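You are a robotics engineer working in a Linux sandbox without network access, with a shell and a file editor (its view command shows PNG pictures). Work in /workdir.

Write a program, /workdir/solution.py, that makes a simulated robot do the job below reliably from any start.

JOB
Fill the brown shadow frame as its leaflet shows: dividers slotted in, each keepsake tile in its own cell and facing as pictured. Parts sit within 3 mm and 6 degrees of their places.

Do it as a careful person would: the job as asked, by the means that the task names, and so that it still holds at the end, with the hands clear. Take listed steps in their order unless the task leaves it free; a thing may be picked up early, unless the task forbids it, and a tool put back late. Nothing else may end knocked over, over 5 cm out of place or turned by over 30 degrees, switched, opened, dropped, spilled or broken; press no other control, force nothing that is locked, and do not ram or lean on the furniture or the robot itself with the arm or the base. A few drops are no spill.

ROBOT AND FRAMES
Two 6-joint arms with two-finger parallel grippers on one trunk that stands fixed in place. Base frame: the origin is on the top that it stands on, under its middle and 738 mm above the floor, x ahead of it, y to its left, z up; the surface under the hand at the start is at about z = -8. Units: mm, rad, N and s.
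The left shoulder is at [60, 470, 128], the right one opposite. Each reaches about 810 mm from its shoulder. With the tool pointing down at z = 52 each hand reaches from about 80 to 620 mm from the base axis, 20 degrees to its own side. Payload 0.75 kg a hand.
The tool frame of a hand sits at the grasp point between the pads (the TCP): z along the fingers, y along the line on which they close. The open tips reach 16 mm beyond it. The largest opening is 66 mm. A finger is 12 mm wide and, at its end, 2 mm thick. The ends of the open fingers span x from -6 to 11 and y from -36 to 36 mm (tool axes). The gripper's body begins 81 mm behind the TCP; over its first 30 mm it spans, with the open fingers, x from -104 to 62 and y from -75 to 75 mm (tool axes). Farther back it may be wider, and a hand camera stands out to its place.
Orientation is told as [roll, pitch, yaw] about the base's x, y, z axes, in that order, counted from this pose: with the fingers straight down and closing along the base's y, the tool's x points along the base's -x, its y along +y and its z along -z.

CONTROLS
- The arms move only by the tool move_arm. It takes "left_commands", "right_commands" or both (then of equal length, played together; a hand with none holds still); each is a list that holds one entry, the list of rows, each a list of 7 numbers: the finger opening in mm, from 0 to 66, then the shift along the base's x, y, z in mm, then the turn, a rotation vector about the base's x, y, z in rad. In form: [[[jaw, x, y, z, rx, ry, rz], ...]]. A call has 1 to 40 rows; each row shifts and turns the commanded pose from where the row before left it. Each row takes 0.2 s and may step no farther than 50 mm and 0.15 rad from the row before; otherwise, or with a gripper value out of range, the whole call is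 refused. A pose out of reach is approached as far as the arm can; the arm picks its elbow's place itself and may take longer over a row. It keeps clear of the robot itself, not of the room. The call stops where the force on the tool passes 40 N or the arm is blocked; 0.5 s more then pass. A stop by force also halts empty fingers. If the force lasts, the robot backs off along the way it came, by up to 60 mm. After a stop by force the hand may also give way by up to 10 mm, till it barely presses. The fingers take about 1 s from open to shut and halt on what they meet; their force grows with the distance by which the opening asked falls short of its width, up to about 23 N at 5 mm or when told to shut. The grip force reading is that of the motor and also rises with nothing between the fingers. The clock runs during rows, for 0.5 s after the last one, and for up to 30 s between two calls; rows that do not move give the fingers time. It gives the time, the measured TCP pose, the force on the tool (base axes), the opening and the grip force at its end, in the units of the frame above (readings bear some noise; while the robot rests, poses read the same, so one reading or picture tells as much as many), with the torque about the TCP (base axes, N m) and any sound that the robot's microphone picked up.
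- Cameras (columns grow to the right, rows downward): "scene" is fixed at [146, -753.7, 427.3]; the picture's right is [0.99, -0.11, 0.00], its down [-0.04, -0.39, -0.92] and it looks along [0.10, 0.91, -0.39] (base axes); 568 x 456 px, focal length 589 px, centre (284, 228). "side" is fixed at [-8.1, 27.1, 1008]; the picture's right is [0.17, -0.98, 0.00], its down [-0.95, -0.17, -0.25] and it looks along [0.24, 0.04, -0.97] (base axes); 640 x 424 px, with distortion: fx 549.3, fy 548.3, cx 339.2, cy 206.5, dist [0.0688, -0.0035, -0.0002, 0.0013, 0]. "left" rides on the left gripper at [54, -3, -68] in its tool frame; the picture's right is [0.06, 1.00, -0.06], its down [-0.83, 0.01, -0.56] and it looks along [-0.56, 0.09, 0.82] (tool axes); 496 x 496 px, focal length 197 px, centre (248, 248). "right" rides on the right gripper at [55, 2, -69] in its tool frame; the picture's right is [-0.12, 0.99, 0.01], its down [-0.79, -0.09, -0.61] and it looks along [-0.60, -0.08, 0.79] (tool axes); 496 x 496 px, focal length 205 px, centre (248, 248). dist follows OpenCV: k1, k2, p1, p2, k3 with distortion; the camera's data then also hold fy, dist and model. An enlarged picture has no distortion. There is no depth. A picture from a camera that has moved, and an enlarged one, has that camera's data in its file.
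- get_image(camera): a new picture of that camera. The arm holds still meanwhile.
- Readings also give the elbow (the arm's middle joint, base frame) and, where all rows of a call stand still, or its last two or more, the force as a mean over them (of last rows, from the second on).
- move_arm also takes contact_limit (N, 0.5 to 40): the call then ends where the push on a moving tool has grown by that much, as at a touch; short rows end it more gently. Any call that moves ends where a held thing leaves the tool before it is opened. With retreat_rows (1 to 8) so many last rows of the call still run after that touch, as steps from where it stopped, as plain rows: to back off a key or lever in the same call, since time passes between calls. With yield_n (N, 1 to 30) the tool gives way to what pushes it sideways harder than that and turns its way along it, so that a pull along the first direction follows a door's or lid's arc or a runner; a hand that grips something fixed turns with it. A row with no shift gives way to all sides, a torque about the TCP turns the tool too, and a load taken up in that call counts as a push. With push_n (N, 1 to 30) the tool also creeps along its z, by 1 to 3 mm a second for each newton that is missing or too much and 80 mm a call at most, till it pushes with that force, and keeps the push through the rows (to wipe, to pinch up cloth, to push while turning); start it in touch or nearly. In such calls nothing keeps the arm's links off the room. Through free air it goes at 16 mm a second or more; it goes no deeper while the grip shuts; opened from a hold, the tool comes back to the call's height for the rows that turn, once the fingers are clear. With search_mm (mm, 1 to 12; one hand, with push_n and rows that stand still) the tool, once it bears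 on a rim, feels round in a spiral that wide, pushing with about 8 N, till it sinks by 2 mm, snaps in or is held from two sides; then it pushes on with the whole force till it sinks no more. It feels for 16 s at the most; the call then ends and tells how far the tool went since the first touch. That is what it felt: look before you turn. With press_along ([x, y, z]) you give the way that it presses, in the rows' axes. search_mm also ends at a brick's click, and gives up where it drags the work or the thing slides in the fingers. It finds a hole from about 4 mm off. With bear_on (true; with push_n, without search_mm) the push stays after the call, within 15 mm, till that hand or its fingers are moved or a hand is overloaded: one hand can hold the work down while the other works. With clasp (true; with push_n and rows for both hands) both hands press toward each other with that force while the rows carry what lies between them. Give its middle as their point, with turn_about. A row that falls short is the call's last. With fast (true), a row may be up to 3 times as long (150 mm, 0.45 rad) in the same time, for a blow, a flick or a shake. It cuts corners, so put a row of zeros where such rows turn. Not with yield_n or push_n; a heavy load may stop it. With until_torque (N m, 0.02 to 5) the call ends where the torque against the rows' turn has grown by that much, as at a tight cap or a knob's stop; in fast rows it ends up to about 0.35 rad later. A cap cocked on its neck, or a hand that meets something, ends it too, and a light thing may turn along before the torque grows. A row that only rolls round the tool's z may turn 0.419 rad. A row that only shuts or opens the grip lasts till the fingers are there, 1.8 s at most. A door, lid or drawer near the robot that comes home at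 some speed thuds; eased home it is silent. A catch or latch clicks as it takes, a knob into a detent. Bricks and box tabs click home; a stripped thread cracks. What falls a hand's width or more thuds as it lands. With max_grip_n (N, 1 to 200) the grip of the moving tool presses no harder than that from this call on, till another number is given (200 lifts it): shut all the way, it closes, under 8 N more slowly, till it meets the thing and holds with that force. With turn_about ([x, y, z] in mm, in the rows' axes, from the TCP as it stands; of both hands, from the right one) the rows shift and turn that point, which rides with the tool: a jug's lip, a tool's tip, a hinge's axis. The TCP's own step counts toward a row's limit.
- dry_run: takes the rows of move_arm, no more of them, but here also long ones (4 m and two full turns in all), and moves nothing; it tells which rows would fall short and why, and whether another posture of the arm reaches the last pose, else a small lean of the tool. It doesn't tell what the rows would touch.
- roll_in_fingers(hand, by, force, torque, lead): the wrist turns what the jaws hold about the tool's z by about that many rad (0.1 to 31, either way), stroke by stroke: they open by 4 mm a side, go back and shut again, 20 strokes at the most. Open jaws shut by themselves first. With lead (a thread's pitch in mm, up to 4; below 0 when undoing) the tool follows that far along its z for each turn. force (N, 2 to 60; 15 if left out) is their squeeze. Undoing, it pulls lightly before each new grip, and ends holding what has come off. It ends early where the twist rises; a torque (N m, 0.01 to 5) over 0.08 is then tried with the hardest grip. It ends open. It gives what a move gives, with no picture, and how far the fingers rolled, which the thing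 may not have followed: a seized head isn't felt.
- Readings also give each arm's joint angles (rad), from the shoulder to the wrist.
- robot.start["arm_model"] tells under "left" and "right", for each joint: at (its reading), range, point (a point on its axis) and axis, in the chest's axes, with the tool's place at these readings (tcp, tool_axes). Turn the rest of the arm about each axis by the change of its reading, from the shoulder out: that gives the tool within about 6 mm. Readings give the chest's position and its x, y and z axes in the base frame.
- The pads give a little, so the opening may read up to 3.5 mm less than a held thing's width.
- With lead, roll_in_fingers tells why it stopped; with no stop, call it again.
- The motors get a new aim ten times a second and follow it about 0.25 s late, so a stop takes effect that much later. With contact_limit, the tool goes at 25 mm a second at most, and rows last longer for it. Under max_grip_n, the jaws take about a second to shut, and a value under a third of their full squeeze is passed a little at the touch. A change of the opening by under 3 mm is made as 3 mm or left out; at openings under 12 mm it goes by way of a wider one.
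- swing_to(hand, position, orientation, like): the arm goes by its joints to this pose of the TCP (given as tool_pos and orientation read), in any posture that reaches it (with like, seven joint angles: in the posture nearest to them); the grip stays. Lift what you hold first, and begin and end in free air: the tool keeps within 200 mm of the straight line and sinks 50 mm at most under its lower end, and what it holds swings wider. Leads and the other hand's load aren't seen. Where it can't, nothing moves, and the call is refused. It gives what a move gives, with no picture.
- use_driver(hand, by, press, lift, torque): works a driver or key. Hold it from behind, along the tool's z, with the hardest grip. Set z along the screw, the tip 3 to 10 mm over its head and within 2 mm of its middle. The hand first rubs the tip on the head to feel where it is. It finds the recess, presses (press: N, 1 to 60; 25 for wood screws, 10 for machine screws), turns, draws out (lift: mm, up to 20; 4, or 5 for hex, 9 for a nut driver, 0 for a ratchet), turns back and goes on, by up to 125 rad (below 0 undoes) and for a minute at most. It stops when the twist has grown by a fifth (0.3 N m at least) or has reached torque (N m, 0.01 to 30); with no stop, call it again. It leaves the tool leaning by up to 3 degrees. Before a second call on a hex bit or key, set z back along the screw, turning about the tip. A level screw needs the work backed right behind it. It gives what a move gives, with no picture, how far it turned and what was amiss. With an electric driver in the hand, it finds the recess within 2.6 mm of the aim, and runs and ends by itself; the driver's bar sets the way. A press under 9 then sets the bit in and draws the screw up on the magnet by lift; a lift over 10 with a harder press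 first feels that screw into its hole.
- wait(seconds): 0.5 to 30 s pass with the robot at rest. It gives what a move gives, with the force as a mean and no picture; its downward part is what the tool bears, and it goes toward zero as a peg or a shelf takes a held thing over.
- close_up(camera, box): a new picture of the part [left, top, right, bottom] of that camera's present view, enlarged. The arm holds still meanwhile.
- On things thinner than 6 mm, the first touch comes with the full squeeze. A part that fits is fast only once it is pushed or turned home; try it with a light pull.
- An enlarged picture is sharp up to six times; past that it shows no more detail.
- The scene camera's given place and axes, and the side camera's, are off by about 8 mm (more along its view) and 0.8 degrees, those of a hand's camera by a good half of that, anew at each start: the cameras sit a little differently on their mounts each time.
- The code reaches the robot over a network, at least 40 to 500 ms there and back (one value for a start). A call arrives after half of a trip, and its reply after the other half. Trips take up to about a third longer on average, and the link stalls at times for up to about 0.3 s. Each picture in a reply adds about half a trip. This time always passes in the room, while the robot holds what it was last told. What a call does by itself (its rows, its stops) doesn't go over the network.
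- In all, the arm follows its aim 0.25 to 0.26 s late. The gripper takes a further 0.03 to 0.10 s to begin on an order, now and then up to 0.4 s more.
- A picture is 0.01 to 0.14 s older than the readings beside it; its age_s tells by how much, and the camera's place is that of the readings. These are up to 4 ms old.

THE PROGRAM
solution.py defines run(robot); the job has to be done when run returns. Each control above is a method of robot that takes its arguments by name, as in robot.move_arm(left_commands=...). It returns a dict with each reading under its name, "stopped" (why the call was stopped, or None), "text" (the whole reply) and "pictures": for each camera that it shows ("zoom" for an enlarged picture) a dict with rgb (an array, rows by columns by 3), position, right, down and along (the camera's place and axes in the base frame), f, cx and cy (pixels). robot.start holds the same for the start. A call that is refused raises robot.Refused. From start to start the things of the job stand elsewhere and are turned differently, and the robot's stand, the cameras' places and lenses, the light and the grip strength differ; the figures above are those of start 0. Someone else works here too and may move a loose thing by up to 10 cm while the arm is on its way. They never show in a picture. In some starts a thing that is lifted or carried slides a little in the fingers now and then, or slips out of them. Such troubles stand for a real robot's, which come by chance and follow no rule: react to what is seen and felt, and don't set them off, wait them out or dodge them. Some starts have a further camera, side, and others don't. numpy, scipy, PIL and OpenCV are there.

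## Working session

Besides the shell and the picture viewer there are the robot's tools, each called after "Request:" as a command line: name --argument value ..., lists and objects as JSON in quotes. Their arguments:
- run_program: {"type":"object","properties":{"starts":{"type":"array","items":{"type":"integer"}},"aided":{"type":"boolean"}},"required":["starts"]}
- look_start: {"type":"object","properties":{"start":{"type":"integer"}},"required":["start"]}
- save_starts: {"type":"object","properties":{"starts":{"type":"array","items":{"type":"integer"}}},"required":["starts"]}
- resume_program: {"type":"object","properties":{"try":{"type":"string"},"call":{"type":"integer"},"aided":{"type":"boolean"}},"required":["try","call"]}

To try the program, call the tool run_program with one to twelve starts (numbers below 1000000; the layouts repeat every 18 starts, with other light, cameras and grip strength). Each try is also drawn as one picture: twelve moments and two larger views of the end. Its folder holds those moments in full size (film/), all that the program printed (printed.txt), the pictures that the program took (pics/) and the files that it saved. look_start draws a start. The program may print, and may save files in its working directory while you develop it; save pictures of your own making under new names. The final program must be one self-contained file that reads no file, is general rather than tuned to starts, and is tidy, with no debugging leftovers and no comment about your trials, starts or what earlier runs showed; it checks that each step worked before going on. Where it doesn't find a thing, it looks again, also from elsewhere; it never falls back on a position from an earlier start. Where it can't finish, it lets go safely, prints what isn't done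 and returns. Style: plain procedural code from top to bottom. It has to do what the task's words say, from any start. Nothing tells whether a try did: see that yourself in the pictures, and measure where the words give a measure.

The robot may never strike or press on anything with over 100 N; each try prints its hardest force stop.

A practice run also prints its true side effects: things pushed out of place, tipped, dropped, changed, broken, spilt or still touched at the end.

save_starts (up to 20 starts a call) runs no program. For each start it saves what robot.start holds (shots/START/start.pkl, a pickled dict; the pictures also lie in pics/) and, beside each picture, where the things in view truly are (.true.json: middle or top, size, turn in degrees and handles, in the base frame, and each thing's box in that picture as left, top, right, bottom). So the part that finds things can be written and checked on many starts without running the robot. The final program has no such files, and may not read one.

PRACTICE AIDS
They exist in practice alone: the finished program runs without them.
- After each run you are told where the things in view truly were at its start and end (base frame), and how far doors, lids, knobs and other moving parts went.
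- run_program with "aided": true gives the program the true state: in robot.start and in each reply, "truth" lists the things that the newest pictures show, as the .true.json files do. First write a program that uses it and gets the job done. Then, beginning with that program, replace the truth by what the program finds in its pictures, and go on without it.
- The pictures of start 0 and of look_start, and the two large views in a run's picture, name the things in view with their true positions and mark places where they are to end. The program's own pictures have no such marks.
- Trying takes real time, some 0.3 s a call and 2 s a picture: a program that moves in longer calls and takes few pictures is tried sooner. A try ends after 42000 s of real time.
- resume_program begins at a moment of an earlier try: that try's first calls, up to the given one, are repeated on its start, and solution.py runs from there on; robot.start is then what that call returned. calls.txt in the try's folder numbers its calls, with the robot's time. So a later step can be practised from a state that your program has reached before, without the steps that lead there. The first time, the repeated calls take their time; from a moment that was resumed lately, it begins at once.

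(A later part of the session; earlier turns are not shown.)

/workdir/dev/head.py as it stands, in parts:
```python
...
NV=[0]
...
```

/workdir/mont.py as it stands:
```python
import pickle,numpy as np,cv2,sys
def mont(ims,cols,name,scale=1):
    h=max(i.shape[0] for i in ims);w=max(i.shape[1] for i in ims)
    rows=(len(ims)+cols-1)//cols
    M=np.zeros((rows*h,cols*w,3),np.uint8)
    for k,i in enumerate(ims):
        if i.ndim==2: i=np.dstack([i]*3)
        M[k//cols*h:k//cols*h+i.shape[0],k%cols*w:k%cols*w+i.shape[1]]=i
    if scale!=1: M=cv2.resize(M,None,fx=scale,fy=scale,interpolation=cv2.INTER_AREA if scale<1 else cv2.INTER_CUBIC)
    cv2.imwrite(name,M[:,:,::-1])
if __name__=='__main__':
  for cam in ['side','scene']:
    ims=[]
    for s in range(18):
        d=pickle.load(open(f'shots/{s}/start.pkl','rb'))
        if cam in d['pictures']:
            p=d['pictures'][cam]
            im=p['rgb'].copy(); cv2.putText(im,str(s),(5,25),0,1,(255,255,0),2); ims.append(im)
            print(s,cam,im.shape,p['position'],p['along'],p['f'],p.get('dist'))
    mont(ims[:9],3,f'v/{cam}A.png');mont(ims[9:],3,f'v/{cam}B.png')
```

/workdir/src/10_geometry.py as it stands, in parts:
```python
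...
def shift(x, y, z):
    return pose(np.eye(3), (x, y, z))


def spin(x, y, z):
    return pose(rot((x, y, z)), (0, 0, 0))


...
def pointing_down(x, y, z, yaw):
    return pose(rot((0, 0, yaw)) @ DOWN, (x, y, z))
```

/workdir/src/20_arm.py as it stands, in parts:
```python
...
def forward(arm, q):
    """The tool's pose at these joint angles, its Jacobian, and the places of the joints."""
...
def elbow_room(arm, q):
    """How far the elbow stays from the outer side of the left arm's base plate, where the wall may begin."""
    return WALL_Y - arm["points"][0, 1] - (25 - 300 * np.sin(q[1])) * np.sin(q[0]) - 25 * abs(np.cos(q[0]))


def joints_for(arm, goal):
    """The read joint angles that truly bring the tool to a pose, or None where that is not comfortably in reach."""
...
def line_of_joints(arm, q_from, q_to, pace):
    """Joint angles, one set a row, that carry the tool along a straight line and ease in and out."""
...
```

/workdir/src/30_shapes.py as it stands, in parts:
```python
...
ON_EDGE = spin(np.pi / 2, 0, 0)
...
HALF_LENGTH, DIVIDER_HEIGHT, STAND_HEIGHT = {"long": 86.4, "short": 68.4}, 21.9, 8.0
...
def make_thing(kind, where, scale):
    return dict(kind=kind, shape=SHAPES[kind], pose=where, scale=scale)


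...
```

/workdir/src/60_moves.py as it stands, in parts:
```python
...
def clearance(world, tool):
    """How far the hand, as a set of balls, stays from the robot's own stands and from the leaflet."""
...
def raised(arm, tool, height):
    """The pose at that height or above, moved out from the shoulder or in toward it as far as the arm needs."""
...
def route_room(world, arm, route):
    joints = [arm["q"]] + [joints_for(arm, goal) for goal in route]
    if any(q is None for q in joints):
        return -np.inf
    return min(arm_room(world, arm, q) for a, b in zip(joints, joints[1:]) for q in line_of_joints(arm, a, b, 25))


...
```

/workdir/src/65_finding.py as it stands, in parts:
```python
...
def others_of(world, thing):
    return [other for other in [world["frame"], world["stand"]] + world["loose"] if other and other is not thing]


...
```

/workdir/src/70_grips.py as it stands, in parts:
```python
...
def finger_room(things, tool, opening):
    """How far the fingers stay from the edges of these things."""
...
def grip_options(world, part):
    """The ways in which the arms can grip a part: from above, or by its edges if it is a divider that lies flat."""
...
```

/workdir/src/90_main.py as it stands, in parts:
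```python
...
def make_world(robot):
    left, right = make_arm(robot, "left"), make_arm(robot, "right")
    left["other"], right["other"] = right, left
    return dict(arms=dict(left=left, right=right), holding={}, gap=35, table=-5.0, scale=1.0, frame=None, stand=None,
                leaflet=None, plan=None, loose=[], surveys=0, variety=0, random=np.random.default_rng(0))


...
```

View /workdir/runs/021_start9/film.png

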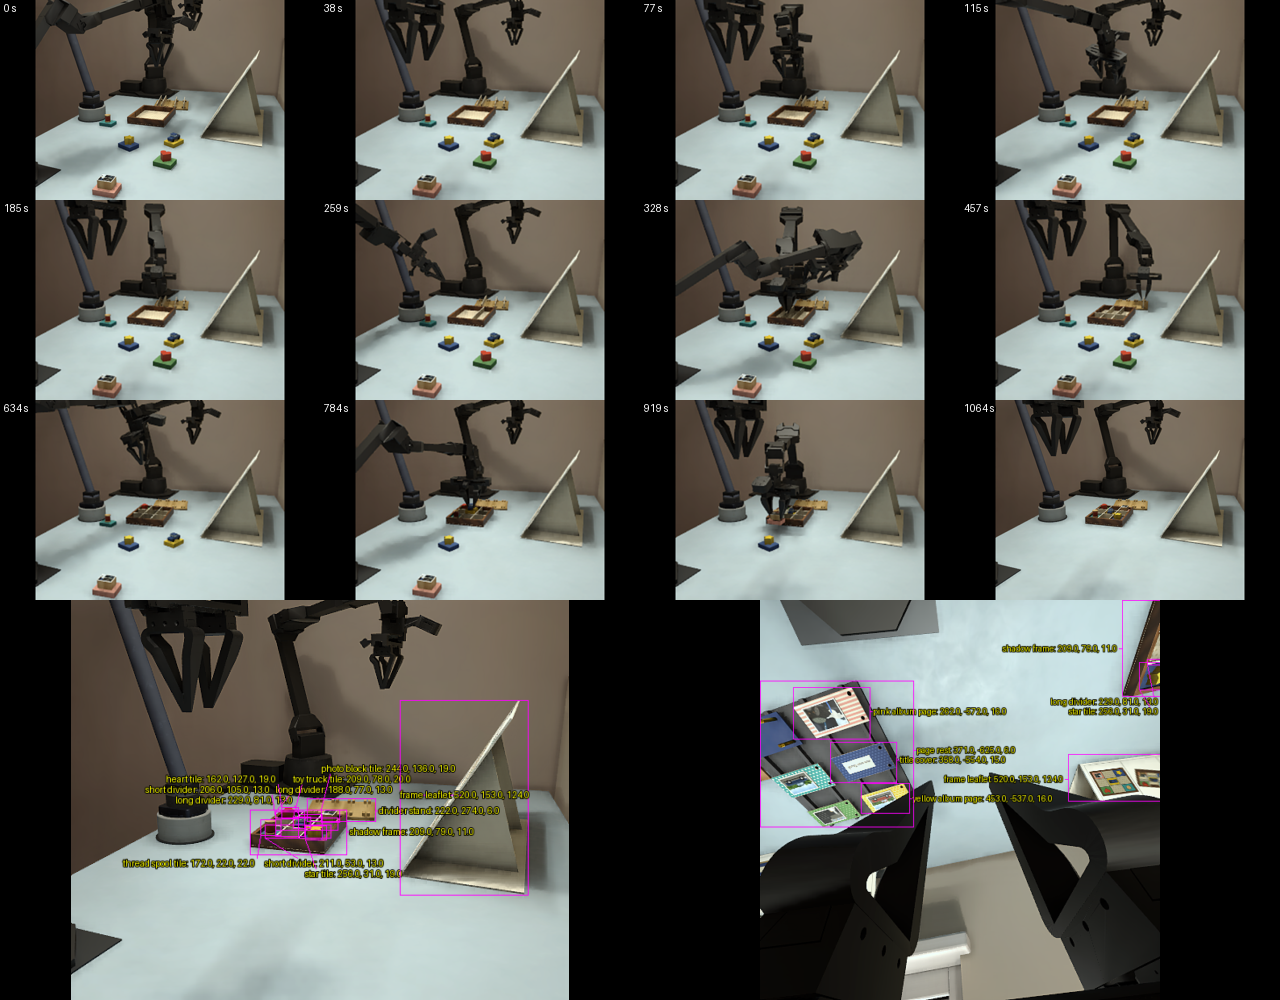

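```bash
cd /workdir; grep -v "^cal \|^    \|^  divider" runs/021_start9/log.txt | cut -c1-170 | head -120
```

```text
frame 0.7417374849319458 0.9762376237623762
fingers 18 0.7530120481927711 [-0.56  0.15 -0.88] [ 0.16 -0.03 -0.19]
fingers 27 0.7558139534883721 [-0.43  0.76 -1.15] [-0.08 -0.04 -0.61]
calibrated [2.94 0.95 1.84 1.77 1.93 1.66 1.35 2.15 1.03 1.77 1.13 1.22 1.56 0.88 0.92 1.22] [218.99  80.36  -3.09] 93.88517703905613 171.84352652734017 [array([ 1.15,  0
leaflet [0.61, 0.24, 0.61, 0.09]
plan [0.19 0.1  0.14 0.16 0.19] heart0/0 spool2/0 truck4/0 photo6/0 star8/0
relocate stand 29 0.7480571269989014 0.9302325581395349 [ 2.37 -1.34 -0.31 -0.02  0.05 -1.47]
== pick long left 0.1 [ -3.7    0.    23.45   0.     0.   180.  ]
hover 32 0.95 228 [ 1.94 -0.38  0.81 -0.01 -0.04  0.02]
shut 2.0 2.8 [-0.27  0.22 -0.13 -0.01 -0.   -0.  ]
  sight [-0.82  0.12 25.98  0.33  0.4   0.7 ] held [-1.07  0.07 -0.   -0.    0.38  0.3 ]
  peck (0, 0) 6 [-0.2   0.05 22.46 -0.17 -0.1   0.08]
  sight [ 0.19  0.57 12.94 -0.07 -0.19  0.  ] held [-1.07  0.07 -0.   -0.    0.38  0.3 ]
  sink 0 [ 0.5   1.07  5.27 -0.08  0.04  0.03] [ 0.1 -0.1  0.2]
  sink 0 [ 0.02  0.71  0.19 -0.18  0.17 -0.  ] [1.2 0.4 8.3]
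seated? long 38 [0.97 0.97 0.95 0.97] [-0.46  0.35 -0.19  0.63 -0.04 -0.07]
== pick long left 0.1 [ -3.7    0.    23.45   0.     0.   180.  ]
hover 40 0.93 223 [ 3.45 -0.75  2.46 -0.03  0.06  0.22]
shut 1.7 2.8 [ 0.14 -0.24 -1.04  0.    0.   -0.01]
  sight [-1.7   0.05 24.5  -0.01  0.17  0.32] held [-2.81  0.09 -2.94  0.11  0.18  0.33]
  peck (0, 0) 0 [-0.23  0.01 22.25 -0.06  0.15  0.15]
  sight [ 0.23  0.28 15.19 -0.1   0.12  0.11] held [-2.81  0.09 -2.94  0.11  0.18  0.33]
  sink 0 [ 0.34  0.39  7.7  -0.08  0.06  0.14] [0.6 0.1 1.3]
  sink 0 [ 0.24  0.29  0.31 -0.06  0.06  0.12] [0.2 0.3 0.9]
seated? long 46 [0.96 0.96 0.96 0.96] [ 0.11  0.41 -0.42  0.47 -0.06 -0.02]
== pick short left 0.2 [ -3.7    0.    23.45   0.     0.   180.  ]
hover 48 0.99 94 [ 0.4  -0.61  0.2  -0.    0.01  0.22]
shut 2.0 2.8 [ 0.51 -1.55 -0.28  0.01  0.   -0.01]
  sight [-0.11  0.61 26.27 -0.06  0.71  0.37] held [-0.63  0.16  1.32  0.46  0.77  0.35]
  peck (0, 0) 3 [-0.25 -0.07 23.26  0.07  0.14 -0.03]
  sight [ 0.3   0.26 13.17  0.11  0.15 -0.03] held [-0.63  0.16  1.32  0.46  0.77  0.35]
  sink 0 [ 0.34  0.03  5.44  0.    0.1  -0.07] [ 1.  -0.4  0.4]
  sink 0 [ 0.29 -0.04  0.36  0.12  0.2  -0.09] [-1.   1.8  8.4]
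seated? short 54 [0.91 0.91 0.91 0.92] [ 0.14 -0.38  0.35 -0.02  0.04 -0.04]
== pick short left 0.2 [ -3.7    0.    23.45   0.     0.   180.  ]
hover 56 0.6 281 [ 1.12  3.32  0.25 -0.64 -0.1   0.64]
shut 2.0 2.8 [-0.47  0.21  0.37 -0.   -0.   -0.  ]
  sight [-0.37  0.07 26.3   0.39  0.29  0.92] held [0.5  0.12 1.12 0.26 0.38 0.34]
  peck (0, 0) 5 [ 0.    0.23 23.91 -0.28  0.1   0.09]
  sight [ 0.68 -0.47 13.42 -0.04  0.07  0.03] held [0.5  0.12 1.12 0.26 0.38 0.34]
  sink 0 [ 0.09  0.19  5.52  0.03  0.07 -0.01] [0.9 0.  0.7]
  sink 0 [ 0.11  0.43 -0.36  0.04  0.05  0.08] [-0.5  1.4  9.3]
seated? short 62 [0.89 0.89 0.89 0.89] [0.06 0.18 0.52 0.26 0.13 0.03]
tile heart 64 (0.97, 248, array([ 387.84, -248.92,   -3.91,   -0.14,   -0.22,   -5.47]))
  facing [3.72 0.87]
== pick heart right 3.0 [ -0.37   0.47  35.17   0.   -14.32   0.  ]
hover 65 0.7 256 [ 0.73 -0.02 -0.05 -0.12 -0.51 -0.15]
shut 22.9 24.3 [ 0.47  0.28  0.89  0.   -0.    0.  ]
  sight [-0.21 -0.29 26.39 -0.07  0.02 -0.11] held [-0.26 -0.08  0.66  0.27  0.95  0.  ]
  peck (0, 0) 8 [ 0.51 -0.59 22.36 -0.08 -0.06 -0.17]
  sight [ 0.22 -0.95 15.51 -0.3  -0.18 -0.42] held [-0.26 -0.08  0.66  0.27  0.95  0.  ]
  sink 0 [ 0.49  0.28 10.46 -0.11 -0.27  0.23] [-0.3  0.3  0.9]
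  sink 0 [ 0.25  1.84  4.45  0.17 -0.18  0.04] [0.8 0.5 0.7]
  sink 0 [ 0.    2.48 -0.26  0.39 -0.31  0.02] [-0.2 -0.3  1.3]
seated? heart 72 [0.58 0.58 0.58 0.59] [ 0.07 -0.23  0.1  -0.5  -1.13 -1.46]
tile spool 74 (0.82, 242, array([100.35, -48.44,  -3.33,  -0.06,  -0.25,  -0.54]))
  facing [2.17 2.76]
== pick spool left 0.2 [ -3.7    0.    41.29   0.     0.   180.  ]
hover 75 0.79 262 [-0.01 -0.41  0.69 -0.03  0.24 -0.01]
shut 17.9 20.5 [-0.2   0.45 -0.68 -0.    0.   -0.01]
  sight [-2.12  1.48 27.21  0.11  0.93  0.37] held [-0.9   0.22  0.1   0.21  0.97 -0.3 ]
  peck (0, 0) 6 [ 0.28 -0.2  23.16 -0.11  0.2   0.2 ]
  sight [ 0.43 -0.01 13.96 -0.01 -0.03  0.25] held [-0.9   0.22  0.1   0.21  0.97 -0.3 ]
  sink 0 [ 0.17  0.02  6.53 -0.07  0.1   0.16] [ 0.  -0.9  0.3]
  sink 0 [ 0.09  0.22  0.04 -0.05  0.1   0.25] [0.  1.  3.8]
seated? spool 82 [0.74 0.74 0.74 0.74] [ 0.1   0.62  0.04  0.18  1.42 -0.1 ]
tile truck 84 (0.85, 317, array([ 369.66, -122.1 ,   -4.87,   -0.02,   -0.16,   69.52]))
  facing [3.36 1.42]
== pick truck right 0.7 [ 2.77  0.   36.15  0.    0.    0.  ]
hover 85 0.66 337 [0.34 0.39 1.5  0.25 0.14 0.  ]
shut 16.2 16.2 [ 0.79 -0.06 -0.72  0.    0.    0.  ]
  sight [-1.62  0.53 25.44 -0.95  2.14 -0.32] held [0.81 0.25 1.79 0.94 1.97 0.69]
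  peck (0, 0) 8 [ 0.45 -0.64 23.58 -0.03 -0.04 -0.02]
  sight [-0.01 -0.82 15.   -0.02 -0.08 -0.09] held [0.81 0.25 1.79 0.94 1.97 0.69]
  sink 0 [ 0.12 -0.13  7.36  0.03 -0.07 -0.07] [ 0.9 -0.3  0.5]
  sink 0 [ 0.4   0.09  0.56  0.03 -0.07 -0.04] [0.6 0.6 2.4]
seated? truck 92 [0.47 0.47 0.48 0.48] [-0.1  -0.23  0.14  0.17 -1.3  -0.12]
tile photo 94 (0.97, 318, array([ 317.  , -399.81,   -4.61,    0.11,   -0.36,    5.58]))
  facing [3.86 1.95]
== pick photo right 0.1 [ 3.7   0.   34.75  0.    0.    0.  ]
hover 95 0.79 338 [-0.07 -0.09  0.85  0.03 -0.43 -0.01]
shut 23.7 24.0 [ 0.56  0.42  0.21 -0.    0.   -0.  ]
set down True [221.12 -60.6   -3.72]
tile photo 97 (0.98, 318, array([220.84, -61.55,  -4.1 ,   0.05,  -0.35,  -0.44]))
  facing [3.88 1.99]
== pick photo left 0.1 [  0.    -3.7   34.75   0.     0.   -90.  ]
hover 98 0.74 350 [-0.61  1.39  1.01 -0.85  0.39 -0.02]
shut 31.2 31.5 [ 0.02 -0.33  0.79  0.    0.    0.  ]
  sight [ 1.15 -1.75 25.38 -0.84 -1.63  0.51] held [ 0.49 -2.82  3.94 -1.35 -1.04  0.45]
  peck (0, 0) 2 [-0.16 -0.37 22.74 -0.18 -0.01  0.14]
  sight [-0.51 -0.45 14.46 -0.28 -0.05  0.16] held [ 0.49 -2.82  3.94 -1.35 -1.04  0.45]
  sink 0 [ 0.38 -0.38  6.73 -0.25 -0.11  0.23] [ 0.2  0.2 -0.5]
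  sink 0 [ 0.26 -0.32  0.15 -0.29 -0.05  0.27] [0.1 0.4 3.1]
seated? photo 105 [0.8  0.8  0.8  0.82] [-0.2   0.6   0.22 -1.25  1.11 -0.16]
tile star 107 (0.97, 253, array([ 256.58, -191.44,   -3.7 ,   -0.21,   -0.07,  160.18]))
  facing [3.57 0.88]
== pick star right 0.1 [  3.45  -4.12  34.75   0.     0.   -72.  ]
hover 108 0.79 296 [ 0.13 -0.53  0.58 -0.3  -0.3  -0.1 ]
shut 25.1 26.2 [-0.44  0.33  0.19 -0.   -0.    0.  ]
  sight [-0.94 -1.89 26.23  0.21 -0.08 -0.75] held [ 0.51 -0.2   0.74 -0.32  0.28  1.68]
  peck (0, 0) 1 [ 0.14  0.03 23.57 -0.02 -0.11  0.24]
  sight [-0.    0.71 14.27 -1.05 -0.57  0.43] held [ 0.53 -0.53  0.88 -1.3   0.04  1.91]
  sink 0 [-2.06  3.72  3.87 -0.04  0.46  0.33] [-1.3 -2.5 -0.1]
  sink 0 [ 0.73  2.95  0.38 -0.12 -0.15  0.22] [-0.6 -1.6  4.3]
seated? star 115 [0.76 0.76 0.76 0.76] [ 0.65  0.03  0.57 -1.07  0.95  0.58]
```

```bash
cd /workdir && grep -n "" runs/021_start1/log.txt | sed -n '/== pick long/,/seated/p' | head -34 | cut -c1-170; echo ...; grep -B14 -A16 "^STOP" runs/021_start1/log.txt | cut -c1-250
```

```text
33:== pick long left 0.2 [ -3.7    0.    26.76   0.     0.   180.  ]
34:hover 43 0.94 201 [ 1.62 -0.91  0.86  0.05  0.11  0.09]
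35:shut 2.4 3.3 [ 0.   -0.88  0.46  0.   -0.    0.  ]
36:    frame 44 0.97 352 [-0.27  0.56 -0.42  0.24 -0.07  0.1 ]
37:    frame 45 0.94 277 [ 0.38 -0.21  0.22 -0.07 -0.01 -0.01]
38:    frame 46 0.97 660 [-0.35 -0.19  0.39  0.03  0.23 -0.1 ]
39:    hold 45 [0.77 0.85] 457 [-0.83  0.14  0.28  0.4   0.03  0.02]
40:  sight [-2.25  0.05 28.61  0.34  0.27  0.33] held [-0.79  0.14  0.73  0.4  -0.1   0.02]
41:  peck (0, 0) 1 [ 0.2   0.05 27.19 -0.13  0.06 -0.05]
42:    frame 47 0.93 251 [ 0.17 -0.2   0.22  0.09 -0.06  0.  ]
43:    frame 48 0.97 720 [-0.51 -0.3   0.22 -0.02  0.29 -0.1 ]
44:    hold 47 [0.75 0.77] 539 [-0.03 -0.07 -0.2  -0.19  0.03 -0.  ]
45:  sight [ 0.26  0.46 21.64  0.19 -0.01 -0.04] held [-0.79  0.14  0.73  0.4  -0.1   0.02]
46:  peck (0, 0) 3 [ 0.1  -0.14 26.23 -0.16 -0.11  0.06]
47:    frame 49 0.94 249 [-0.2   0.49 -0.05 -0.13  0.05 -0.02]
48:    frame 50 0.98 719 [-0.32 -0.5   0.2   0.11  0.24 -0.09]
49:    hold 49 [0.77 0.8 ] 584 [-0.03 -0.01  0.12 -0.12  0.03 -0.07]
50:  sight [-0.12  1.28 22.14 -0.   -0.08  0.12] held [-0.79  0.14  0.73  0.4  -0.1   0.02]
51:  peck (0, 0) 2 [-0.28  0.31 26.47 -0.01  0.23  0.08]
52:    frame 51 0.92 239 [-0.06 -0.52 -0.17  0.03  0.02  0.05]
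53:    frame 52 0.98 735 [-0.31 -0.3   0.44  0.08  0.21 -0.07]
54:    hold 51 [0.59 0.77] 549 [-0.18 -0.12  0.04 -0.2   0.73 -0.01]
55:  sight [ 0.11  0.22 17.72 -0.17  0.88  0.01] held [-0.97  0.02  0.78  0.2   0.64  0.02]
56:  sink 0 [ 2.21  0.45 10.96 -0.01  0.22  0.19] [ 0.  -0.3  1.2]
57:  sink 0 [ 2.25 -0.24  3.34 -0.02  0.24  0.25] [ 0.2 -0.2  1.1]
58:  sink 0 [ 2.17  0.63 -0.25  0.21  0.25  0.27] [ 0.1 -0.1  3.4]
59:    frame 53 0.95 843 [-1.88 -1.15  0.5   0.04  0.1   0.06]
60:    frame 54 0.88 553 [-0.01  0.17  0.13 -0.15 -0.12 -0.07]
61:seated? long 53 [0.96 0.96 0.96 0.96] [ 0.57  0.    0.37  0.03 -0.01 -0.06]
66:== pick long left 0.2 [ -3.7    0.    26.76   0.     0.   180.  ]
67:hover 61 0.89 115 [ 1.42 -0.34  0.19  0.03  0.22  0.09]
68:shut 2.4 3.3 [ 0.36 -0.81 -0.56  0.   -0.   -0.  ]
69:    frame 62 0.94 346 [ 0.22  0.64 -0.43 -0.3  -0.09 -0.07]
70:    frame 63 0.97 253 [ 0.08  0.38  0.27  0.04 -0.01  0.04]
...
    frame 103 0.71 133 [ 0.11 -0.1   0.13  0.03  0.06  0.03]
    hold 104 [0.6  0.67] 184 [ 0.03 -0.07  0.19 -0.22 -0.02  0.13]
  sight [ 0.21  0.07 17.38 -0.17 -0.1   0.  ] held [-0.01 -1.74  1.17 -0.01 -0.15  0.44]
  sink 0 [ 0.28  0.28 10.11 -0.16 -0.07 -0.05] [ 0.2 -0.5  0.9]
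  sink 0 [ 0.48  0.48  3.58 -0.22 -0.14 -0.01] [0.4 0.6 0. ]
  sink 0 [ 0.54  0.55 -1.01 -0.17 -0.15 -0.02] [0.4 0.2 1.7]
    frame 105 0.91 631 [ 0.12 -0.37  0.32  0.18  0.12  0.06]
    frame 106 0.94 516 [-0.16 -0.11 -0.22 -0.2  -0.01 -0.16]
seated? spool 105 [0.75 0.76 0.76 0.75] [ 1.02  0.45  1.71 -0.82 -0.71 -0.59]
tile truck 107 (0.85, 312, array([ 321.43, -189.66,   -2.82,   -0.04,   -0.15,    8.66]))
  facing [3.21 1.52]
== pick truck right 0.2 [ 2.61  0.   41.52  0.    0.    0.  ]
hover 108 0.68 323 [-0.09  0.1   1.03 -0.7   0.49 -0.03]
shut 19.0 18.8 [ 0.64 -0.08  0.15  0.    0.   -0.  ]
STOP stopped in row 7 (right hand): the held thing left the tool; the commanded pose is now the measured one []
set down False [ 320.25 -190.35   28.97]
tile truck 109 (0.81, 329, array([ 320.96, -191.3 ,   -2.63,   -0.09,   -0.05,    8.35]))
  facing [3.06 1.44]
== pick truck right 0.2 [ 2.61  0.   41.52  0.    0.    0.  ]
hover 110 0.68 292 [ 0.1   0.64  0.82 -0.04  0.32  0.08]
shut 19.0 18.8 [ 1.32 -0.86 -0.02 -0.01 -0.01  0.  ]
    hold 111 [0.13 0.61] 199 [ 0.69 -0.07  1.53 -0.36 -0.53  0.03]
    frame 112 0.95 349 [ 0.03 -0.2  -0.47 -0.11  0.08  0.03]
    frame 113 0.95 324 [-0.2   0.26 -0.03 -0.04 -0.03  0.04]
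    hold 114 [0.55 0.57] 202 [-0.01  0.05  0.14  0.06  0.05  0.07]
  sight [ 0.54 -0.75 28.42  0.16  0.17 -0.15] held [ 1.84 -0.07  1.5  -0.36 -0.21  0.03]
  peck (0, 0) 1 [-0.28  0.25 25.85 -0.31  0.11 -0.03]
    frame 115 0.96 293 [ 0.14 -0.06 -0.02 -0.01 -0.01 -0.03]
    hold 116 [0.56 0.63] 167 [-0.64 -0.08 -0.67  0.19  2.35 -0.32]
  sight [-0.07  0.88 17.59 -0.2   0.11  0.01] held [ 1.84 -0.07  1.5  -0.36 -0.21  0.03]
  sink 0 [-0.28  1.05  9.34 -0.15  0.16 -0.02] [-0.3 -0.4  0.5]
```

Request:
run_program --starts '[4,6,0]'

```text
start 4: the program ran to its end; ended at 1228 s after 599 calls; force stops 0; side effects: none; picture: runs/022_start4/film.png
truly, at the start (base frame, mm): shadow frame middle [246.0, 50.0, 14.0], turned 10.0 degrees; long divider middle [121.0, 327.0, 1.0], turned -116.0 degrees; short divider middle [232.0, 268.0, 20.0], turned 62.0 degrees; long divider middle [173.0, 304.0, 20.0], turned -114.0 degrees; short divider middle [269.0, 248.0, 20.0], turned 62.0 degrees; toy truck tile middle [323.0, -209.0, 19.0], turned 23.0 degrees; thread spool tile middle [226.0, -309.0, 22.0], turned 119.0 degrees; heart tile middle [211.0, -207.0, 18.0], turned 151.0 degrees; star tile middle [313.0, -71.0, 18.0], turned -83.0 degrees; photo block tile middle [351.0, -367.0, 18.0], turned 76.0 degrees; frame leaflet middle [534.0, 16.0, 123.0], turned -78.0 degrees; divider stand middle [213.0, 278.0, 8.0], turned -118.0 degrees
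truly, at the end (base frame, mm): shadow frame middle [239.0, 49.0, 14.0], turned 10.0 degrees; long divider middle [235.0, 73.0, 17.0], turned 10.0 degrees; short divider middle [210.0, 44.0, 17.0], turned 100.0 degrees; long divider middle [243.0, 25.0, 17.0], turned 10.0 degrees; short divider middle [269.0, 55.0, 17.0], turned 100.0 degrees; toy truck tile middle [240.0, 49.0, 24.0], turned 11.0 degrees; thread spool tile middle [172.0, 86.0, 27.0], turned -170.0 degrees; heart tile middle [291.0, 108.0, 23.0], turned 10.0 degrees; star tile middle [187.0, -9.0, 23.0], turned 10.0 degrees; photo block tile middle [307.0, 13.0, 23.0], turned 10.0 degrees; pink album page middle [277.0, -488.0, 19.0], turned -94.0 degrees; divider stand middle [214.0, 278.0, 8.0], turned -118.0 degrees; title cover middle [373.0, -494.0, 18.0], turned -94.0 degrees; yellow album page middle [470.0, -499.0, 19.0], turned -94.0 degrees; page rest middle [369.0, -564.0, 8.0], turned -94.0 degrees; back cover middle [268.0, -629.0, 35.0], turned -94.0 degrees
The frame is filled as its leaflet shows.
r loL.? loL..? shL.~? shL.? heR.? spR.~? trR.~~? phR..? stR.~? pics 122 cpu 109

start 6: the program ran to its end; ended at 360 s after 208 calls; force stops 0; side effects: none; picture: runs/022_start6/film.png
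truly, at the start (base frame, mm): shadow frame middle [188.0, 58.0, 4.0], turned 124.0 degrees; long divider middle [6.0, 254.0, -7.0], turned -66.0 degrees; short divider middle [113.0, 284.0, 9.0], turned 93.0 degrees; long divider middle [59.0, 286.0, 9.0], turned -70.0 degrees; short divider middle [149.0, 295.0, 9.0], turned 107.0 degrees; toy truck tile middle [258.0, -308.0, 8.0], turned -27.0 degrees; thread spool tile middle [227.0, -89.0, 10.0], turned -53.0 degrees; heart tile middle [116.0, -88.0, 7.0], turned 169.0 degrees; star tile middle [58.0, -337.0, 7.0], turned -91.0 degrees; photo block tile middle [257.0, -220.0, 7.0], turned -180.0 degrees; frame leaflet middle [461.0, 68.0, 119.0], turned -66.0 degrees; divider stand middle [95.0, 279.0, -1.0], turned -73.0 degrees
truly, at the end (base frame, mm): shadow frame middle [188.0, 57.0, 4.0], turned 124.0 degrees; long divider middle [6.0, 254.0, -7.0], turned -66.0 degrees; short divider middle [113.0, 284.0, 9.0], turned 93.0 degrees; long divider middle [205.0, 68.0, 6.0], turned -56.0 degrees; short divider middle [149.0, 295.0, 9.0], turned 107.0 degrees; toy truck tile middle [258.0, -308.0, 8.0], turned -27.0 degrees; thread spool tile middle [227.0, -89.0, 10.0], turned -53.0 degrees; heart tile middle [116.0, -88.0, 7.0], turned 169.0 degrees; star tile middle [58.0, -337.0, 7.0], turned -91.0 degrees; photo block tile middle [257.0, -220.0, 7.0], turned -180.0 degrees; pink album page middle [291.0, -515.0, 10.0], turned -81.0 degrees; title cover middle [385.0, -501.0, 9.0], turned -81.0 degrees; yellow album page middle [480.0, -486.0, 10.0], turned -81.0 degrees; divider stand middle [95.0, 279.0, -1.0], turned -73.0 degrees; page rest middle [396.0, -574.0, -1.0], turned -81.0 degrees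; back cover middle [313.0, -661.0, 26.0], turned -81.0 degrees
Not in the frame: long divider, short divider, short divider, spool tile, heart tile, truck tile, star tile, photo tile.
r loL.? loLr loLr loLr loLr loLr loLr loL pics 57 cpu 132

start 0: the program ran to its end; ended at 367 s after 214 calls; force stops 0; side effects: none; picture: runs/022_start0/film.png
truly, at the start (base frame, mm): shadow frame middle [232.0, -112.0, 6.0], turned 130.0 degrees; long divider middle [255.0, 340.0, 11.0], turned -110.0 degrees; short divider middle [314.0, 314.0, 11.0], turned 73.0 degrees; long divider middle [295.0, 317.0, 11.0], turned -114.0 degrees; short divider middle [353.0, 302.0, 11.0], turned 73.0 degrees; toy truck tile middle [160.0, 180.0, 10.0], turned 142.0 degrees; thread spool tile middle [314.0, 130.0, 13.0], turned 77.0 degrees; heart tile middle [429.0, -220.0, 9.0], turned -64.0 degrees; star tile middle [345.0, 40.0, 9.0], turned 77.0 degrees; photo block tile middle [304.0, -237.0, 9.0], turned 66.0 degrees; divider stand middle [295.0, 320.0, 0.0], turned -107.0 degrees; frame leaflet middle [553.0, 166.0, 120.0], turned -75.0 degrees
truly, at the end (base frame, mm): shadow frame middle [230.0, -112.0, 6.0], turned 129.0 degrees; long divider middle [248.0, -98.0, 8.0], turned -51.0 degrees; short divider middle [217.0, 61.0, 3.0], turned 1.0 degrees; long divider middle [213.0, -126.0, 8.0], turned 129.0 degrees; short divider middle [352.0, 303.0, 11.0], turned 73.0 degrees; toy truck tile middle [160.0, 180.0, 10.0], turned 142.0 degrees; thread spool tile middle [314.0, 130.0, 13.0], turned 77.0 degrees; heart tile middle [429.0, -220.0, 9.0], turned -64.0 degrees; star tile middle [345.0, 40.0, 9.0], turned 77.0 degrees; photo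 block tile middle [304.0, -237.0, 9.0], turned 66.0 degrees; divider stand middle [294.0, 320.0, 0.0], turned -107.0 degrees; title cover middle [355.0, -459.0, 10.0], turned -75.0 degrees; pink album page middle [269.0, -482.0, 11.0], turned -75.0 degrees; yellow album page middle [441.0, -435.0, 11.0], turned -75.0 degrees; page rest middle [373.0, -526.0, 0.0], turned -75.0 degrees; frame leaflet middle [553.0, 166.0, 120.0], turned -75.0 degrees
Not in the frame: short divider, short divider, spool tile, heart tile, truck tile, star tile, photo tile.
r loL.? loL.? shLv pics 48 cpu 71
```

```bash
cd /workdir && echo S6; sed -n '/seated/,$p' runs/022_start6/log.txt | head -40 | cut -c1-170; echo S0; sed -n '/== pick short/,$p' runs/022_start0/log.txt | cut -c1-170; echo S4;  awk '/== pick long/{n++} n==2' runs/022_start4/log.txt | head -34 | cut -c1-150
```

```text
S6
seated? long 38 [0.85 0.85 0.84 0.85] [-0.6   0.21 -0.08 -0.24  0.1   0.13]
== pick long left 3.9 [  71.59  -11.82   10.16  -28.4   111.23 -111.23]
no route left [232.87 123.62 202.42] [-24.47 335.51  41.65]
relocate stand 40 0.7620278000831604 0.9348739495798319 [ 0.01 -0.09  0.26 -0.    0.04  0.01]
  divider long True 49 0.9 323 [ 10.49 249.81  -9.23]
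  divider short False 32 0.89 293 [118.61 279.86   6.04]
== pick long left 3.5 [  71.59  -11.82   10.16  -28.4   111.23 -111.23]
no route left [134.51 241.93 223.21] [-26.04 334.82  41.49]
relocate stand 43 0.7755302786827087 0.9456066945606695 [ 0.25  0.4  -0.18 -0.02  0.02  0.01]
  divider long True 49 0.96 319 [ 10.58 249.67  -8.6 ]
  divider short False 33 0.91 286 [118.77 277.87   6.26]
== pick long left 4.0 [  71.59  -11.82   10.16  -28.4   111.23 -111.23]
no route left [132.41 241.29 224.08] [-26.02 334.67  42.09]
relocate stand 46 0.7717368602752686 0.9476987447698745 [-0.08 -0.28 -0.22  0.01 -0.03  0.01]
  divider long True 51 0.95 321 [ 10.58 249.81  -8.87]
  divider short False 34 0.91 371 [118.81 279.87   5.88]
== pick long left 4.0 [78.09 -8.27 10.16 87.95 22.46 22.46]
no route left [133.04 242.71 223.07] [-28.38 340.85  38.34]
relocate stand 49 0.7695862650871277 0.9414225941422594 [ 0.03  0.17  0.33 -0.    0.   -0.02]
  divider long True 50 0.95 324 [ 10.3  249.98  -9.15]
  divider short False 34 0.9 291 [118.38 279.95   6.  ]
== pick long left 4.4 [  71.59  -11.82   10.16  -28.4   111.23 -111.23]
no route left [134.2  242.67 223.79] [-25.8  335.18  41.56]
relocate stand 52 0.7685251832008362 0.9436325678496869 [-0.3  -0.09 -0.4   0.    0.03  0.02]
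  divider long True 51 0.96 322 [ 10.61 249.94  -8.87]
  divider short False 32 0.9 282 [118.86 277.36   6.08]
== pick long left 4.5 [66.95 -8.27 10.16 87.95 22.46 22.46]
no route left [133.48 243.32 221.79] [-23.63 330.92  38.25]
relocate stand 55 0.7691400647163391 0.9498956158663883 [ 0.29  0.11  0.27  0.01 -0.04 -0.01]
  divider long True 50 0.96 321 [ 10.22 249.82  -8.51]
  divider short False 35 0.89 296 [118.31 277.75   6.41]
== pick long left 3.6 [  71.59  -11.82   10.16  -28.4   111.23 -111.23]
no route left [134.18 243.32 223.18] [-25.99 335.13  41.93]
S0
== pick short left 0.3 [ 3.7   0.   25.01  0.    0.    0.  ]
hover 48 1.0 182 [-0.31  0.49 -0.37  0.    0.24 -0.23]
shut 2.2 3.0 [-0.5   0.56 -1.   -0.   -0.   -0.  ]
set down True [220.37  58.47  -9.02]
S4
== pick long left 11.3 [ -88.65   -8.27   11.76  -28.4  -111.23  111.23]
hover 42 0.92 147 [-1.44 -0.31  0.14 -0.02  0.08  0.31]
shut 22.8 23.5 [-0.9  -0.19 -8.42 -0.01 -0.   -0.  ]
    hold 43 [0.59 0.88] 153 [-0.88 -3.42  0.86  0.02 -0.54 -0.92]
hover 45 0.52 180 [ 1.15 -0.86 -0.43  0.05 -0.24 -0.12]
shut 2.4 3.2 [ 0.33  1.15 -0.19 -0.   -0.    0.  ]
    frame 46 0.9 477 [-0.56 -0.61 -0.81 -0.27 -0.13  0.04]
    frame 47 0.95 320 [-0.31 -0.02  0.24 -0.05 -0.02 -0.04]
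    frame 48 0.95 657 [ 1.42  2.42  0.21  0.28  0.32 -0.03]
    hold 47 [0.46 0.77] 515 [ 1.98  0.02  0.79 -0.15 -0.72  0.16]
  sight [ 2.08 -0.17 30.66 -0.35 -0.78  0.07] held [ 1.67  0.02  0.6  -0.15 -0.78  0.16]
  peck (0, 0) 5 [ 0.06 -0.27 27.01 -0.17  0.    0.14]
    frame 49 0.95 261 [-0.24 -0.53 -0.07  0.03 -0.03 -0.12]
    frame 50 0.92 706 [1.33 2.59 0.22 0.32 0.34 0.06]
    hold 49 [0.78 0.8 ] 497 [ 0.07  0.04  0.08  0.15  0.17 -0.15]
  sight [-0.84 -1.42 22.4  -0.35  0.14  0.31] held [ 1.67  0.02  0.6  -0.15 -0.78  0.16]
  peck (0, 0) 8 [ 0.15  1.05 23.01  0.2  -0.19  0.1 ]
    frame 51 0.94 243 [-0.18  0.13 -0.06  0.03  0.02 -0.01]
    frame 52 0.91 727 [1.5  2.53 0.24 0.31 0.31 0.05]
    hold 51 [0.56 0.77] 495 [-0.06  0.05  0.24  0.15  0.7  -0.05]
  sight [ 0.04  0.51 16.92  0.14  0.64  0.08] held [ 1.61  0.07  0.83  0.   -0.08  0.12]
  sink 0 [ 1.57 -0.4  11.6  -0.03  0.3  -0.09] [-0.2 -2.3  1.7]
  sink 0 [ 1.89 -0.22  5.89 -0.03  0.18 -0.12] [-0.5  0.   1. ]
  sink 0 [ 1.39 -1.43  0.05 -0.26  0.29 -0.14] [0.8 1.3 5.3]
    frame 53 0.95 911 [ 0.23  1.91  0.47  0.27  0.03 -0.05]
    frame 54 0.91 965 [ 0.55  1.53 -0.03 -0.44  0.32 -0.04]
seated? long 53 [0.87 0.87 0.87 0.88] [-0.08 -0.36  0.34 -0.09 -0.09  0.01]
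== pick short left 0.1 [ -3.7    0.    26.51   0.     0.   180.  ]
hover 55 0.62 294 [-0.49 -0.37 -0.28 -0.21 -0.15  0.43]
shut 2.4 3.2 [-0.82 -0.95 -0.23  0.   -0.   -0.  ]
    frame 56 0.95 569 [-0.35  1.3   0.61 -0.42  0.29 -0.19]
    frame 57 0.89 389 [ 0.1   0.05  0.26 -0.12  0.09  0.01]
    frame 58 0.93 744 [ 0.24  1.13  1.36  0.61 -0.49  0.26]
    hold 57 [0.5 0.7] 338 [-0.16 -0.02  0.43  0.14  0.88  0.14]
```

```bash
cd /workdir && cat dev/load.py dev/sub.py dev/b1.py; grep calibrated runs/022_start6/log.txt
```

```text
import glob,sys
sys.path[:0]=['/workdir','/workdir/dev']
from mont import mont
for f in sorted(glob.glob('/workdir/src/*.py')):
    exec(compile(open(f).read(),f,'exec'))
    if '10_' in f: exec(open('/workdir/dev/head.py').read())
def log(*a): print(*a)
def shapefit(groups,maker,par,sps=(8,5,3,2,1.2,.8),doubt=(5,5,5,.1,.1,.1)):
    names=list(par)
    E=lambda sh:np.vstack([p['edges'] for p in sh])[:,:3]
    for sp in sps:
        H=np.eye(len(names))*sp*sp*2;b=np.zeros(len(names));rs=[]
        sh=maker(**par);P0=E(sh);dP=[(E(maker(**{**par,k:par[k]+1e-6}))-P0)/1e-6 for k in names]
        for vs,th,others in groups:
            th['shape']=sh;th.update(fit(vs,th,others,doubt,sp));A=[];B=[];Y=[]
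            for v in vs:
                t=edge_terms(v,th,others,sp)
                if not t: continue
                P,g,off,q=t;idx=v['kept']
                w=q*np.exp(-.5*(off/sp)**2);ws=w.sum(1);y=(w*off).sum(1)/(ws+1e-9);wt=np.sqrt(ws/(ws+.15));R=th['pose'][:3,:3]
                A.append(np.c_[g@R,np.cross(P-th['pose'][:3,3],g)@R]*wt[:,None]);Y.append(y*wt)
                B.append(np.stack([((x[idx]@R.T*th['scale'])*g).sum(1) for x in dP],1)*wt[:,None])
            if not A: continue
            A=np.vstack(A+[np.diag(1/np.array(doubt))]);B=np.vstack(B+[np.zeros((6,len(names)))]);Y=np.concatenate(Y+[np.zeros(6)])
            B-=A@np.linalg.lstsq(A,B,rcond=None)[0]
            H+=B.T@B;b+=B.T@Y;rs.append(th['score'])
        x=np.linalg.solve(H,b)
        for k,d in zip(names,x): par[k]+=d
    print(np.round(rs,2),{k:round(float(v),2) for k,v in par.items()})
    return par
KN={'long divider':'long','short divider':'short','thread spool tile':'spool','heart tile':'heart','toy truck tile':'truck','star tile':'star','photo block tile':'photo','divider stand':'stand','shadow frame':'frame','frame leaflet':'leaflet'}
RUNS=sorted(glob.glob('/workdir/runs/019_*')+glob.glob('/workdir/runs/020_*'))
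def data(run):
    arms,fr,V,T=pickle.load(open(run+'/log.pkl','rb'))
    def lv(n,cal=True):
        v=load_view(run,n);a=arms[v['arm']]
        if cal: v['pose']=forward(a,v['q']+a['offset'])[0]@a['mount']
        return v
    TT={}
    for t in T: TT.setdefault(KN.get(t['name']),[]).append(t)
    return arms,fr,{KN.get(k,k):[lv(n) for n in v] for k,v in V.items()},TT,lv
def sub(f,a,b):
    f='/workdir/src/'+[x for x in __import__('os').listdir('/workdir/src') if x.startswith(str(f))][0] if isinstance(f,int) else f
    s=open(f).read();assert s.count(a)==1,(f,a,s.count(a));open(f,'w').write(s.replace(a,b,1))
exec(open('/workdir/dev/load.py').read())
run=sys.argv[1]
ims=[]
for n in sys.argv[4:]:
    v=load_view(run,int(n));ims.append(draw(v,[],float(sys.argv[3]),str(n)))
mont(ims,int(sys.argv[2]),'v/m.png')
calibrated [6.63 2.06 0.9  1.51 1.38 2.36 4.02 2.42 0.86 3.07 1.   1.4  0.56 2.46 1.79 0.83] [193.08  54.28  -9.09] 123.79963499044199 170.70430696371318 [array([-1.39,  0.36, -0.29,  3.98, -1.21, -1.77]), array([ 0.67,  0.04,  0.01, -2.82, -0.78,  0.07])]
```

```bash
cd /workdir && cat >> dev/head.py <<'E'
def dump(world,extra=None):
    import os,copy
    os.makedirs('worlds',exist_ok=True)
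    arms=list(world['arms'].values());keep=[(a['robot'],a['lens']) for a in arms]
    for a in arms: a['robot']=None;a['lens']=dict(a['lens'],rgb=np.zeros(np.shape(a['lens']['rgb'])[:2]+(0,)))
    pickle.dump((world,extra),open(f'worlds/{NV[0]:03d}.pkl','wb'))
    for a,k in zip(arms,keep): a['robot'],a['lens']=k
E
cat >> dev/load.py <<'E'
def load_world(run,n):
    f=[f for f in sorted(glob.glob(run+'/worlds/*.pkl')) if int(f[-7:-4])<=n][-1]
    return pickle.load(open(f,'rb'))
class Fake:
    def __init__(s,n): s.start=pickle.load(open(f'/workdir/shots/{n}/start.pkl','rb'))
E
cat > dev/c1.py <<'E'
exec(open('/workdir/dev/load.py').read())
w=make_world(Fake(6));a=w['arms']['left'];a['offset']=np.radians([-1.39,  0.36, -0.29,  3.98, -1.21, -1.77])
s=170.7/184;w['table']=-9;w['scale']=s
w['frame']=make_thing('frame',shift(193,54,-9)@spin(0,0,np.radians(124)),s)
w['stand']=make_thing('stand',shift(100,275,-9)@spin(0,0,np.radians(-73)),s)
r=w['arms']['right'];r['q']=joints_for(r,pointing_down(300,-370,275,0))
p=make_thing('long',shift(10.5,250,-9)@spin(0,0,np.radians(-66))@shift(0,DIVIDER_HEIGHT*s/2,1.4)@ON_EDGE,s)
a['q']=joints_for(a,pointing_down(134,242,223,0))
print(a['range'].T)
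for o in sorted(grip_options(w,p),key=lambda o:o['cost']):
    g=p['pose']@o['grip']@shift(0,0,-44);up=raised(a,g,96)
    print(round(o['cost'],1),g[:3,3],g[:3,2],joints_for(a,g),up[:3,3],round(clearance(w,g)),round(clearance(w,up)),route_room(w,a,[up,g]))
E
python3 dev/c1.py
```

```text
[[-3.05 -1.82  0.03 -3.05 -1.83 -3.05]
 [ 3.05  1.22  3.11  3.05  2.2   3.05]]
3.1 [ -9.32 294.52  45.62] [-0.1   0.23 -0.97] [ 1.82 -0.21  2.49  0.1   1.09  0.57] [-16.7  275.93  96.  ] 85 113 -inf
3.3 [-25.31 330.43  39.28] [ 0.19 -0.44 -0.88] [ 2.77 -0.47  2.81 -0.71  0.95 -1.09] [-25.31 330.43  96.  ] 14 29 -inf
3.3 [-27.2  334.67  42.83] [ 0.19 -0.44 -0.88] [ 2.8  -0.49  2.8  -0.69  0.98  2.06] [-27.2  334.67  96.  ] 12 27 -inf
3.4 [-29.84 340.6   39.28] [ 0.19 -0.44 -0.88] [ 2.85 -0.47  2.81 -0.69  0.98 -1.03] [-29.84 340.6   96.  ] 9 24 -inf
3.5 [-22.67 324.5   42.83] [ 0.19 -0.44 -0.88] [ 2.72 -0.49  2.8  -0.71  0.94  2.  ] [-22.67 324.5   96.  ] 18 32 -inf
3.9 [-12.24 301.07  47.45] [-0.1   0.23 -0.97] [ 1.84 -0.23  2.5   0.1   1.1  -2.55] [-20.13 282.7   96.  ] 74 107 -inf
5.1 [ -4.8  284.35  45.62] [-0.1   0.23 -0.97] [ 1.79 -0.18  2.46  0.09  1.1   0.55] [-11.41 265.48  96.  ] 94 114 -inf
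6.0 [ -7.71 290.9   47.45] [-0.1   0.23 -0.97] [ 1.81 -0.2   2.47  0.1   1.1  -2.58] [-14.81 272.21  96.  ] 80 116 -inf
7.9 [ -3.8  282.11  39.28] [-0.19  0.44 -0.88] [1.69 0.01 2.35 0.18 1.26 0.4 ] [ -3.8  282.11  96.  ] 102 113 -inf
8.2 [ -6.44 288.05  42.83] [-0.19  0.44 -0.88] [ 1.7  -0.02  2.36  0.19  1.27 -2.73] [ -6.44 288.05  96.  ] 97 108 -inf
10.9 [  0.73 271.94  39.28] [-0.19  0.44 -0.88] [1.67 0.04 2.31 0.17 1.27 0.39] [  0.73 271.94  96.  ] 99 114 -inf
11.0 [ -1.91 277.88  42.83] [-0.19  0.44 -0.88] [ 1.68  0.01  2.33  0.18  1.28 -2.74] [ -1.91 277.88  96.  ] 107 118 -inf
31.4 [ 50.84 159.4   39.28] [-0.19  0.44 -0.88] [1.52 0.33 1.86 0.1  1.44 0.31] [ 50.84 159.4   96.  ] 41 51 -inf
32.7 [ 50.84 159.4   39.28] [-0.19  0.44 -0.88] [1.52 0.33 1.86 0.1  1.44 0.31] [ 50.84 159.4   96.  ] 41 51 -inf
33.5 [ 48.2  165.33  42.83] [-0.19  0.44 -0.88] [ 1.53  0.31  1.89  0.1   1.44 -2.83] [ 48.2  165.33  96.  ] 55 55 -inf
35.6 [ 45.32 171.8   45.62] [-0.1   0.23 -0.97] [1.58 0.14 2.07 0.04 1.19 0.38] [ 45.32 171.8   96.  ] 61 72 -inf
36.0 [ 48.2  165.33  42.83] [-0.19  0.44 -0.88] [ 1.53  0.31  1.89  0.1   1.44 -2.83] [ 48.2  165.33  96.  ] 55 55 -inf
39.4 [ 36.31 192.02  48.4 ] [-0. -0. -1.] [ 1.68 -0.07  2.29 -0.07  0.94 -2.61] [ 36.31 192.02  96.  ] 104 106 -inf
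39.5 [ 31.79 202.19  48.4 ] [-0. -0. -1.] [ 1.7  -0.1   2.33 -0.07  0.93 -2.59] [ 31.79 202.19  96.  ] 111 115 -inf
39.9 [ 39.32 185.26  48.4 ] [-0. -0. -1.] [ 1.67 -0.05  2.27 -0.07  0.94  0.52] [ 39.32 185.26  96.  ] 86 89 -inf
40.0 [ 34.8  195.43  48.4 ] [-0. -0. -1.] [ 1.69 -0.08  2.3  -0.07  0.94  0.54] [ 34.8  195.43  96.  ] 91 94 -inf
41.4 [ 40.79 181.97  45.62] [-0.1   0.23 -0.97] [1.59 0.11 2.11 0.04 1.18 0.39] [ 40.79 181.97  96.  ] 65 79 -inf
41.8 [ 37.87 188.52  47.45] [-0.1   0.23 -0.97] [ 1.6   0.09  2.13  0.04  1.18 -2.74] [ 37.87 188.52  96.  ] 85 86 -inf
42.1 [ 30.32 205.48  45.62] [ 0.1  -0.23 -0.97] [ 1.82 -0.21  2.49 -0.31  0.7  -2.29] [ 28.07 185.6   96.  ] 98 115 -inf
42.2 [ 25.8  215.65  45.62] [ 0.1  -0.23 -0.97] [ 1.85 -0.24  2.52 -0.32  0.7  -2.26] [ 20.42 176.01  96.  ] 90 103 -inf
42.6 [ 43.67 175.5   42.83] [-0.19  0.44 -0.88] [ 1.54  0.28  1.93  0.1   1.42 -2.82] [ 43.67 175.5   96.  ] 63 62 -inf
43.5 [ 33.24 198.93  47.45] [ 0.1  -0.23 -0.97] [ 1.8  -0.2   2.47 -0.3   0.7   0.82] [ 31.26 179.02  96.  ] 109 93 -inf
43.5 [ 42.4  178.35  47.45] [-0.1   0.23 -0.97] [ 1.59  0.11  2.09  0.04  1.19 -2.75] [ 42.4  178.35  96.  ] 79 77 -inf
43.6 [ 28.71 209.1   47.45] [ 0.1  -0.23 -0.97] [ 1.83 -0.23  2.5  -0.31  0.71  0.85] [ 26.31 189.24  96.  ] 116 98 -inf
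44.7 [ 43.67 175.5   42.83] [-0.19  0.44 -0.88] [ 1.54  0.28  1.93  0.1   1.42 -2.82] [ 43.67 175.5   96.  ] 63 62 -inf
46.3 [ 24.8  217.89  39.28] [ 0.19 -0.44 -0.88] [ 2.02 -0.29  2.67 -0.84  0.56 -1.64] [ 16.44 158.47  96.  ] 73 100 -inf
46.8 [ 20.27 228.06  39.28] [ 0.19 -0.44 -0.88] None [ 10.49 168.86  96.  ] 67 107 -inf
47.0 [ 27.44 211.95  42.83] [ 0.19 -0.44 -0.88] [ 1.99 -0.28  2.65 -0.81  0.56  1.45] [ 19.87 152.43  96.  ] 106 81 -inf
47.1 [ 22.91 222.12  42.83] [ 0.19 -0.44 -0.88] None [ 13.97 162.79  96.  ] 99 87 -inf
47.2 [ 46.31 169.57  39.28] [-0.19  0.44 -0.88] [1.53 0.31 1.91 0.1  1.42 0.31] [ 46.31 169.57  96.  ] 42 58 -inf
48.6 [ 46.31 169.57  39.28] [-0.19  0.44 -0.88] [1.53 0.31 1.91 0.1  1.42 0.31] [ 46.31 169.57  96.  ] 42 58 -inf
```

```bash
cd /workdir && cat >> dev/c1.py <<'E'
print()
a['q']=joints_for(a,pointing_down(210,170,96,0))
for o in sorted(grip_options(w,p),key=lambda o:o['cost'])[:9]:
    g=p['pose']@o['grip']@shift(0,0,-44);up=raised(a,g,96)
    L=line_of_joints(a,a['q'],joints_for(a,up),25)
    print(round(o['cost'],1),route_room(w,a,[up,g]),min(elbow_room(a,q) for q in L),min(clearance(w,forward(a,q+a['offset'])[0]) for q in L),finger_room(others_of(w,p),p['pose']@o['grip'],o['opening']))
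E
python3 dev/c1.py | tail -9; python3 dev/b1.py runs/022_start6 2 1.2 41 42
```

```text
3.1 18.77425334541651 6.7742533454165095 112.52697216159552 2.496730255756402
3.3 -51.11600194868004 -63.11600194868004 27.377173775361214 4.69037551073212
3.3 -50.805806856546695 -62.805806856546695 26.77892202114907 7.038768555524591
3.4 -51.7458640232298 -63.7458640232298 22.759324140822656 7.038768555524573
3.5 -49.95785555915636 -61.95785555915636 31.928092513460285 4.690375510732112
3.9 13.232396573467117 1.232396573467116 99.32323114484208 3.0264194833357085
5.1 27.47455408960832 15.474554089608317 113.9908627078037 1.4609575030638444
6.0 21.83982093124836 9.839820931248363 107.75725590110704 1.7820494171599313
7.9 57.13023033906728 45.13023033906728 113.43272030204665 0.34311491693727003
```

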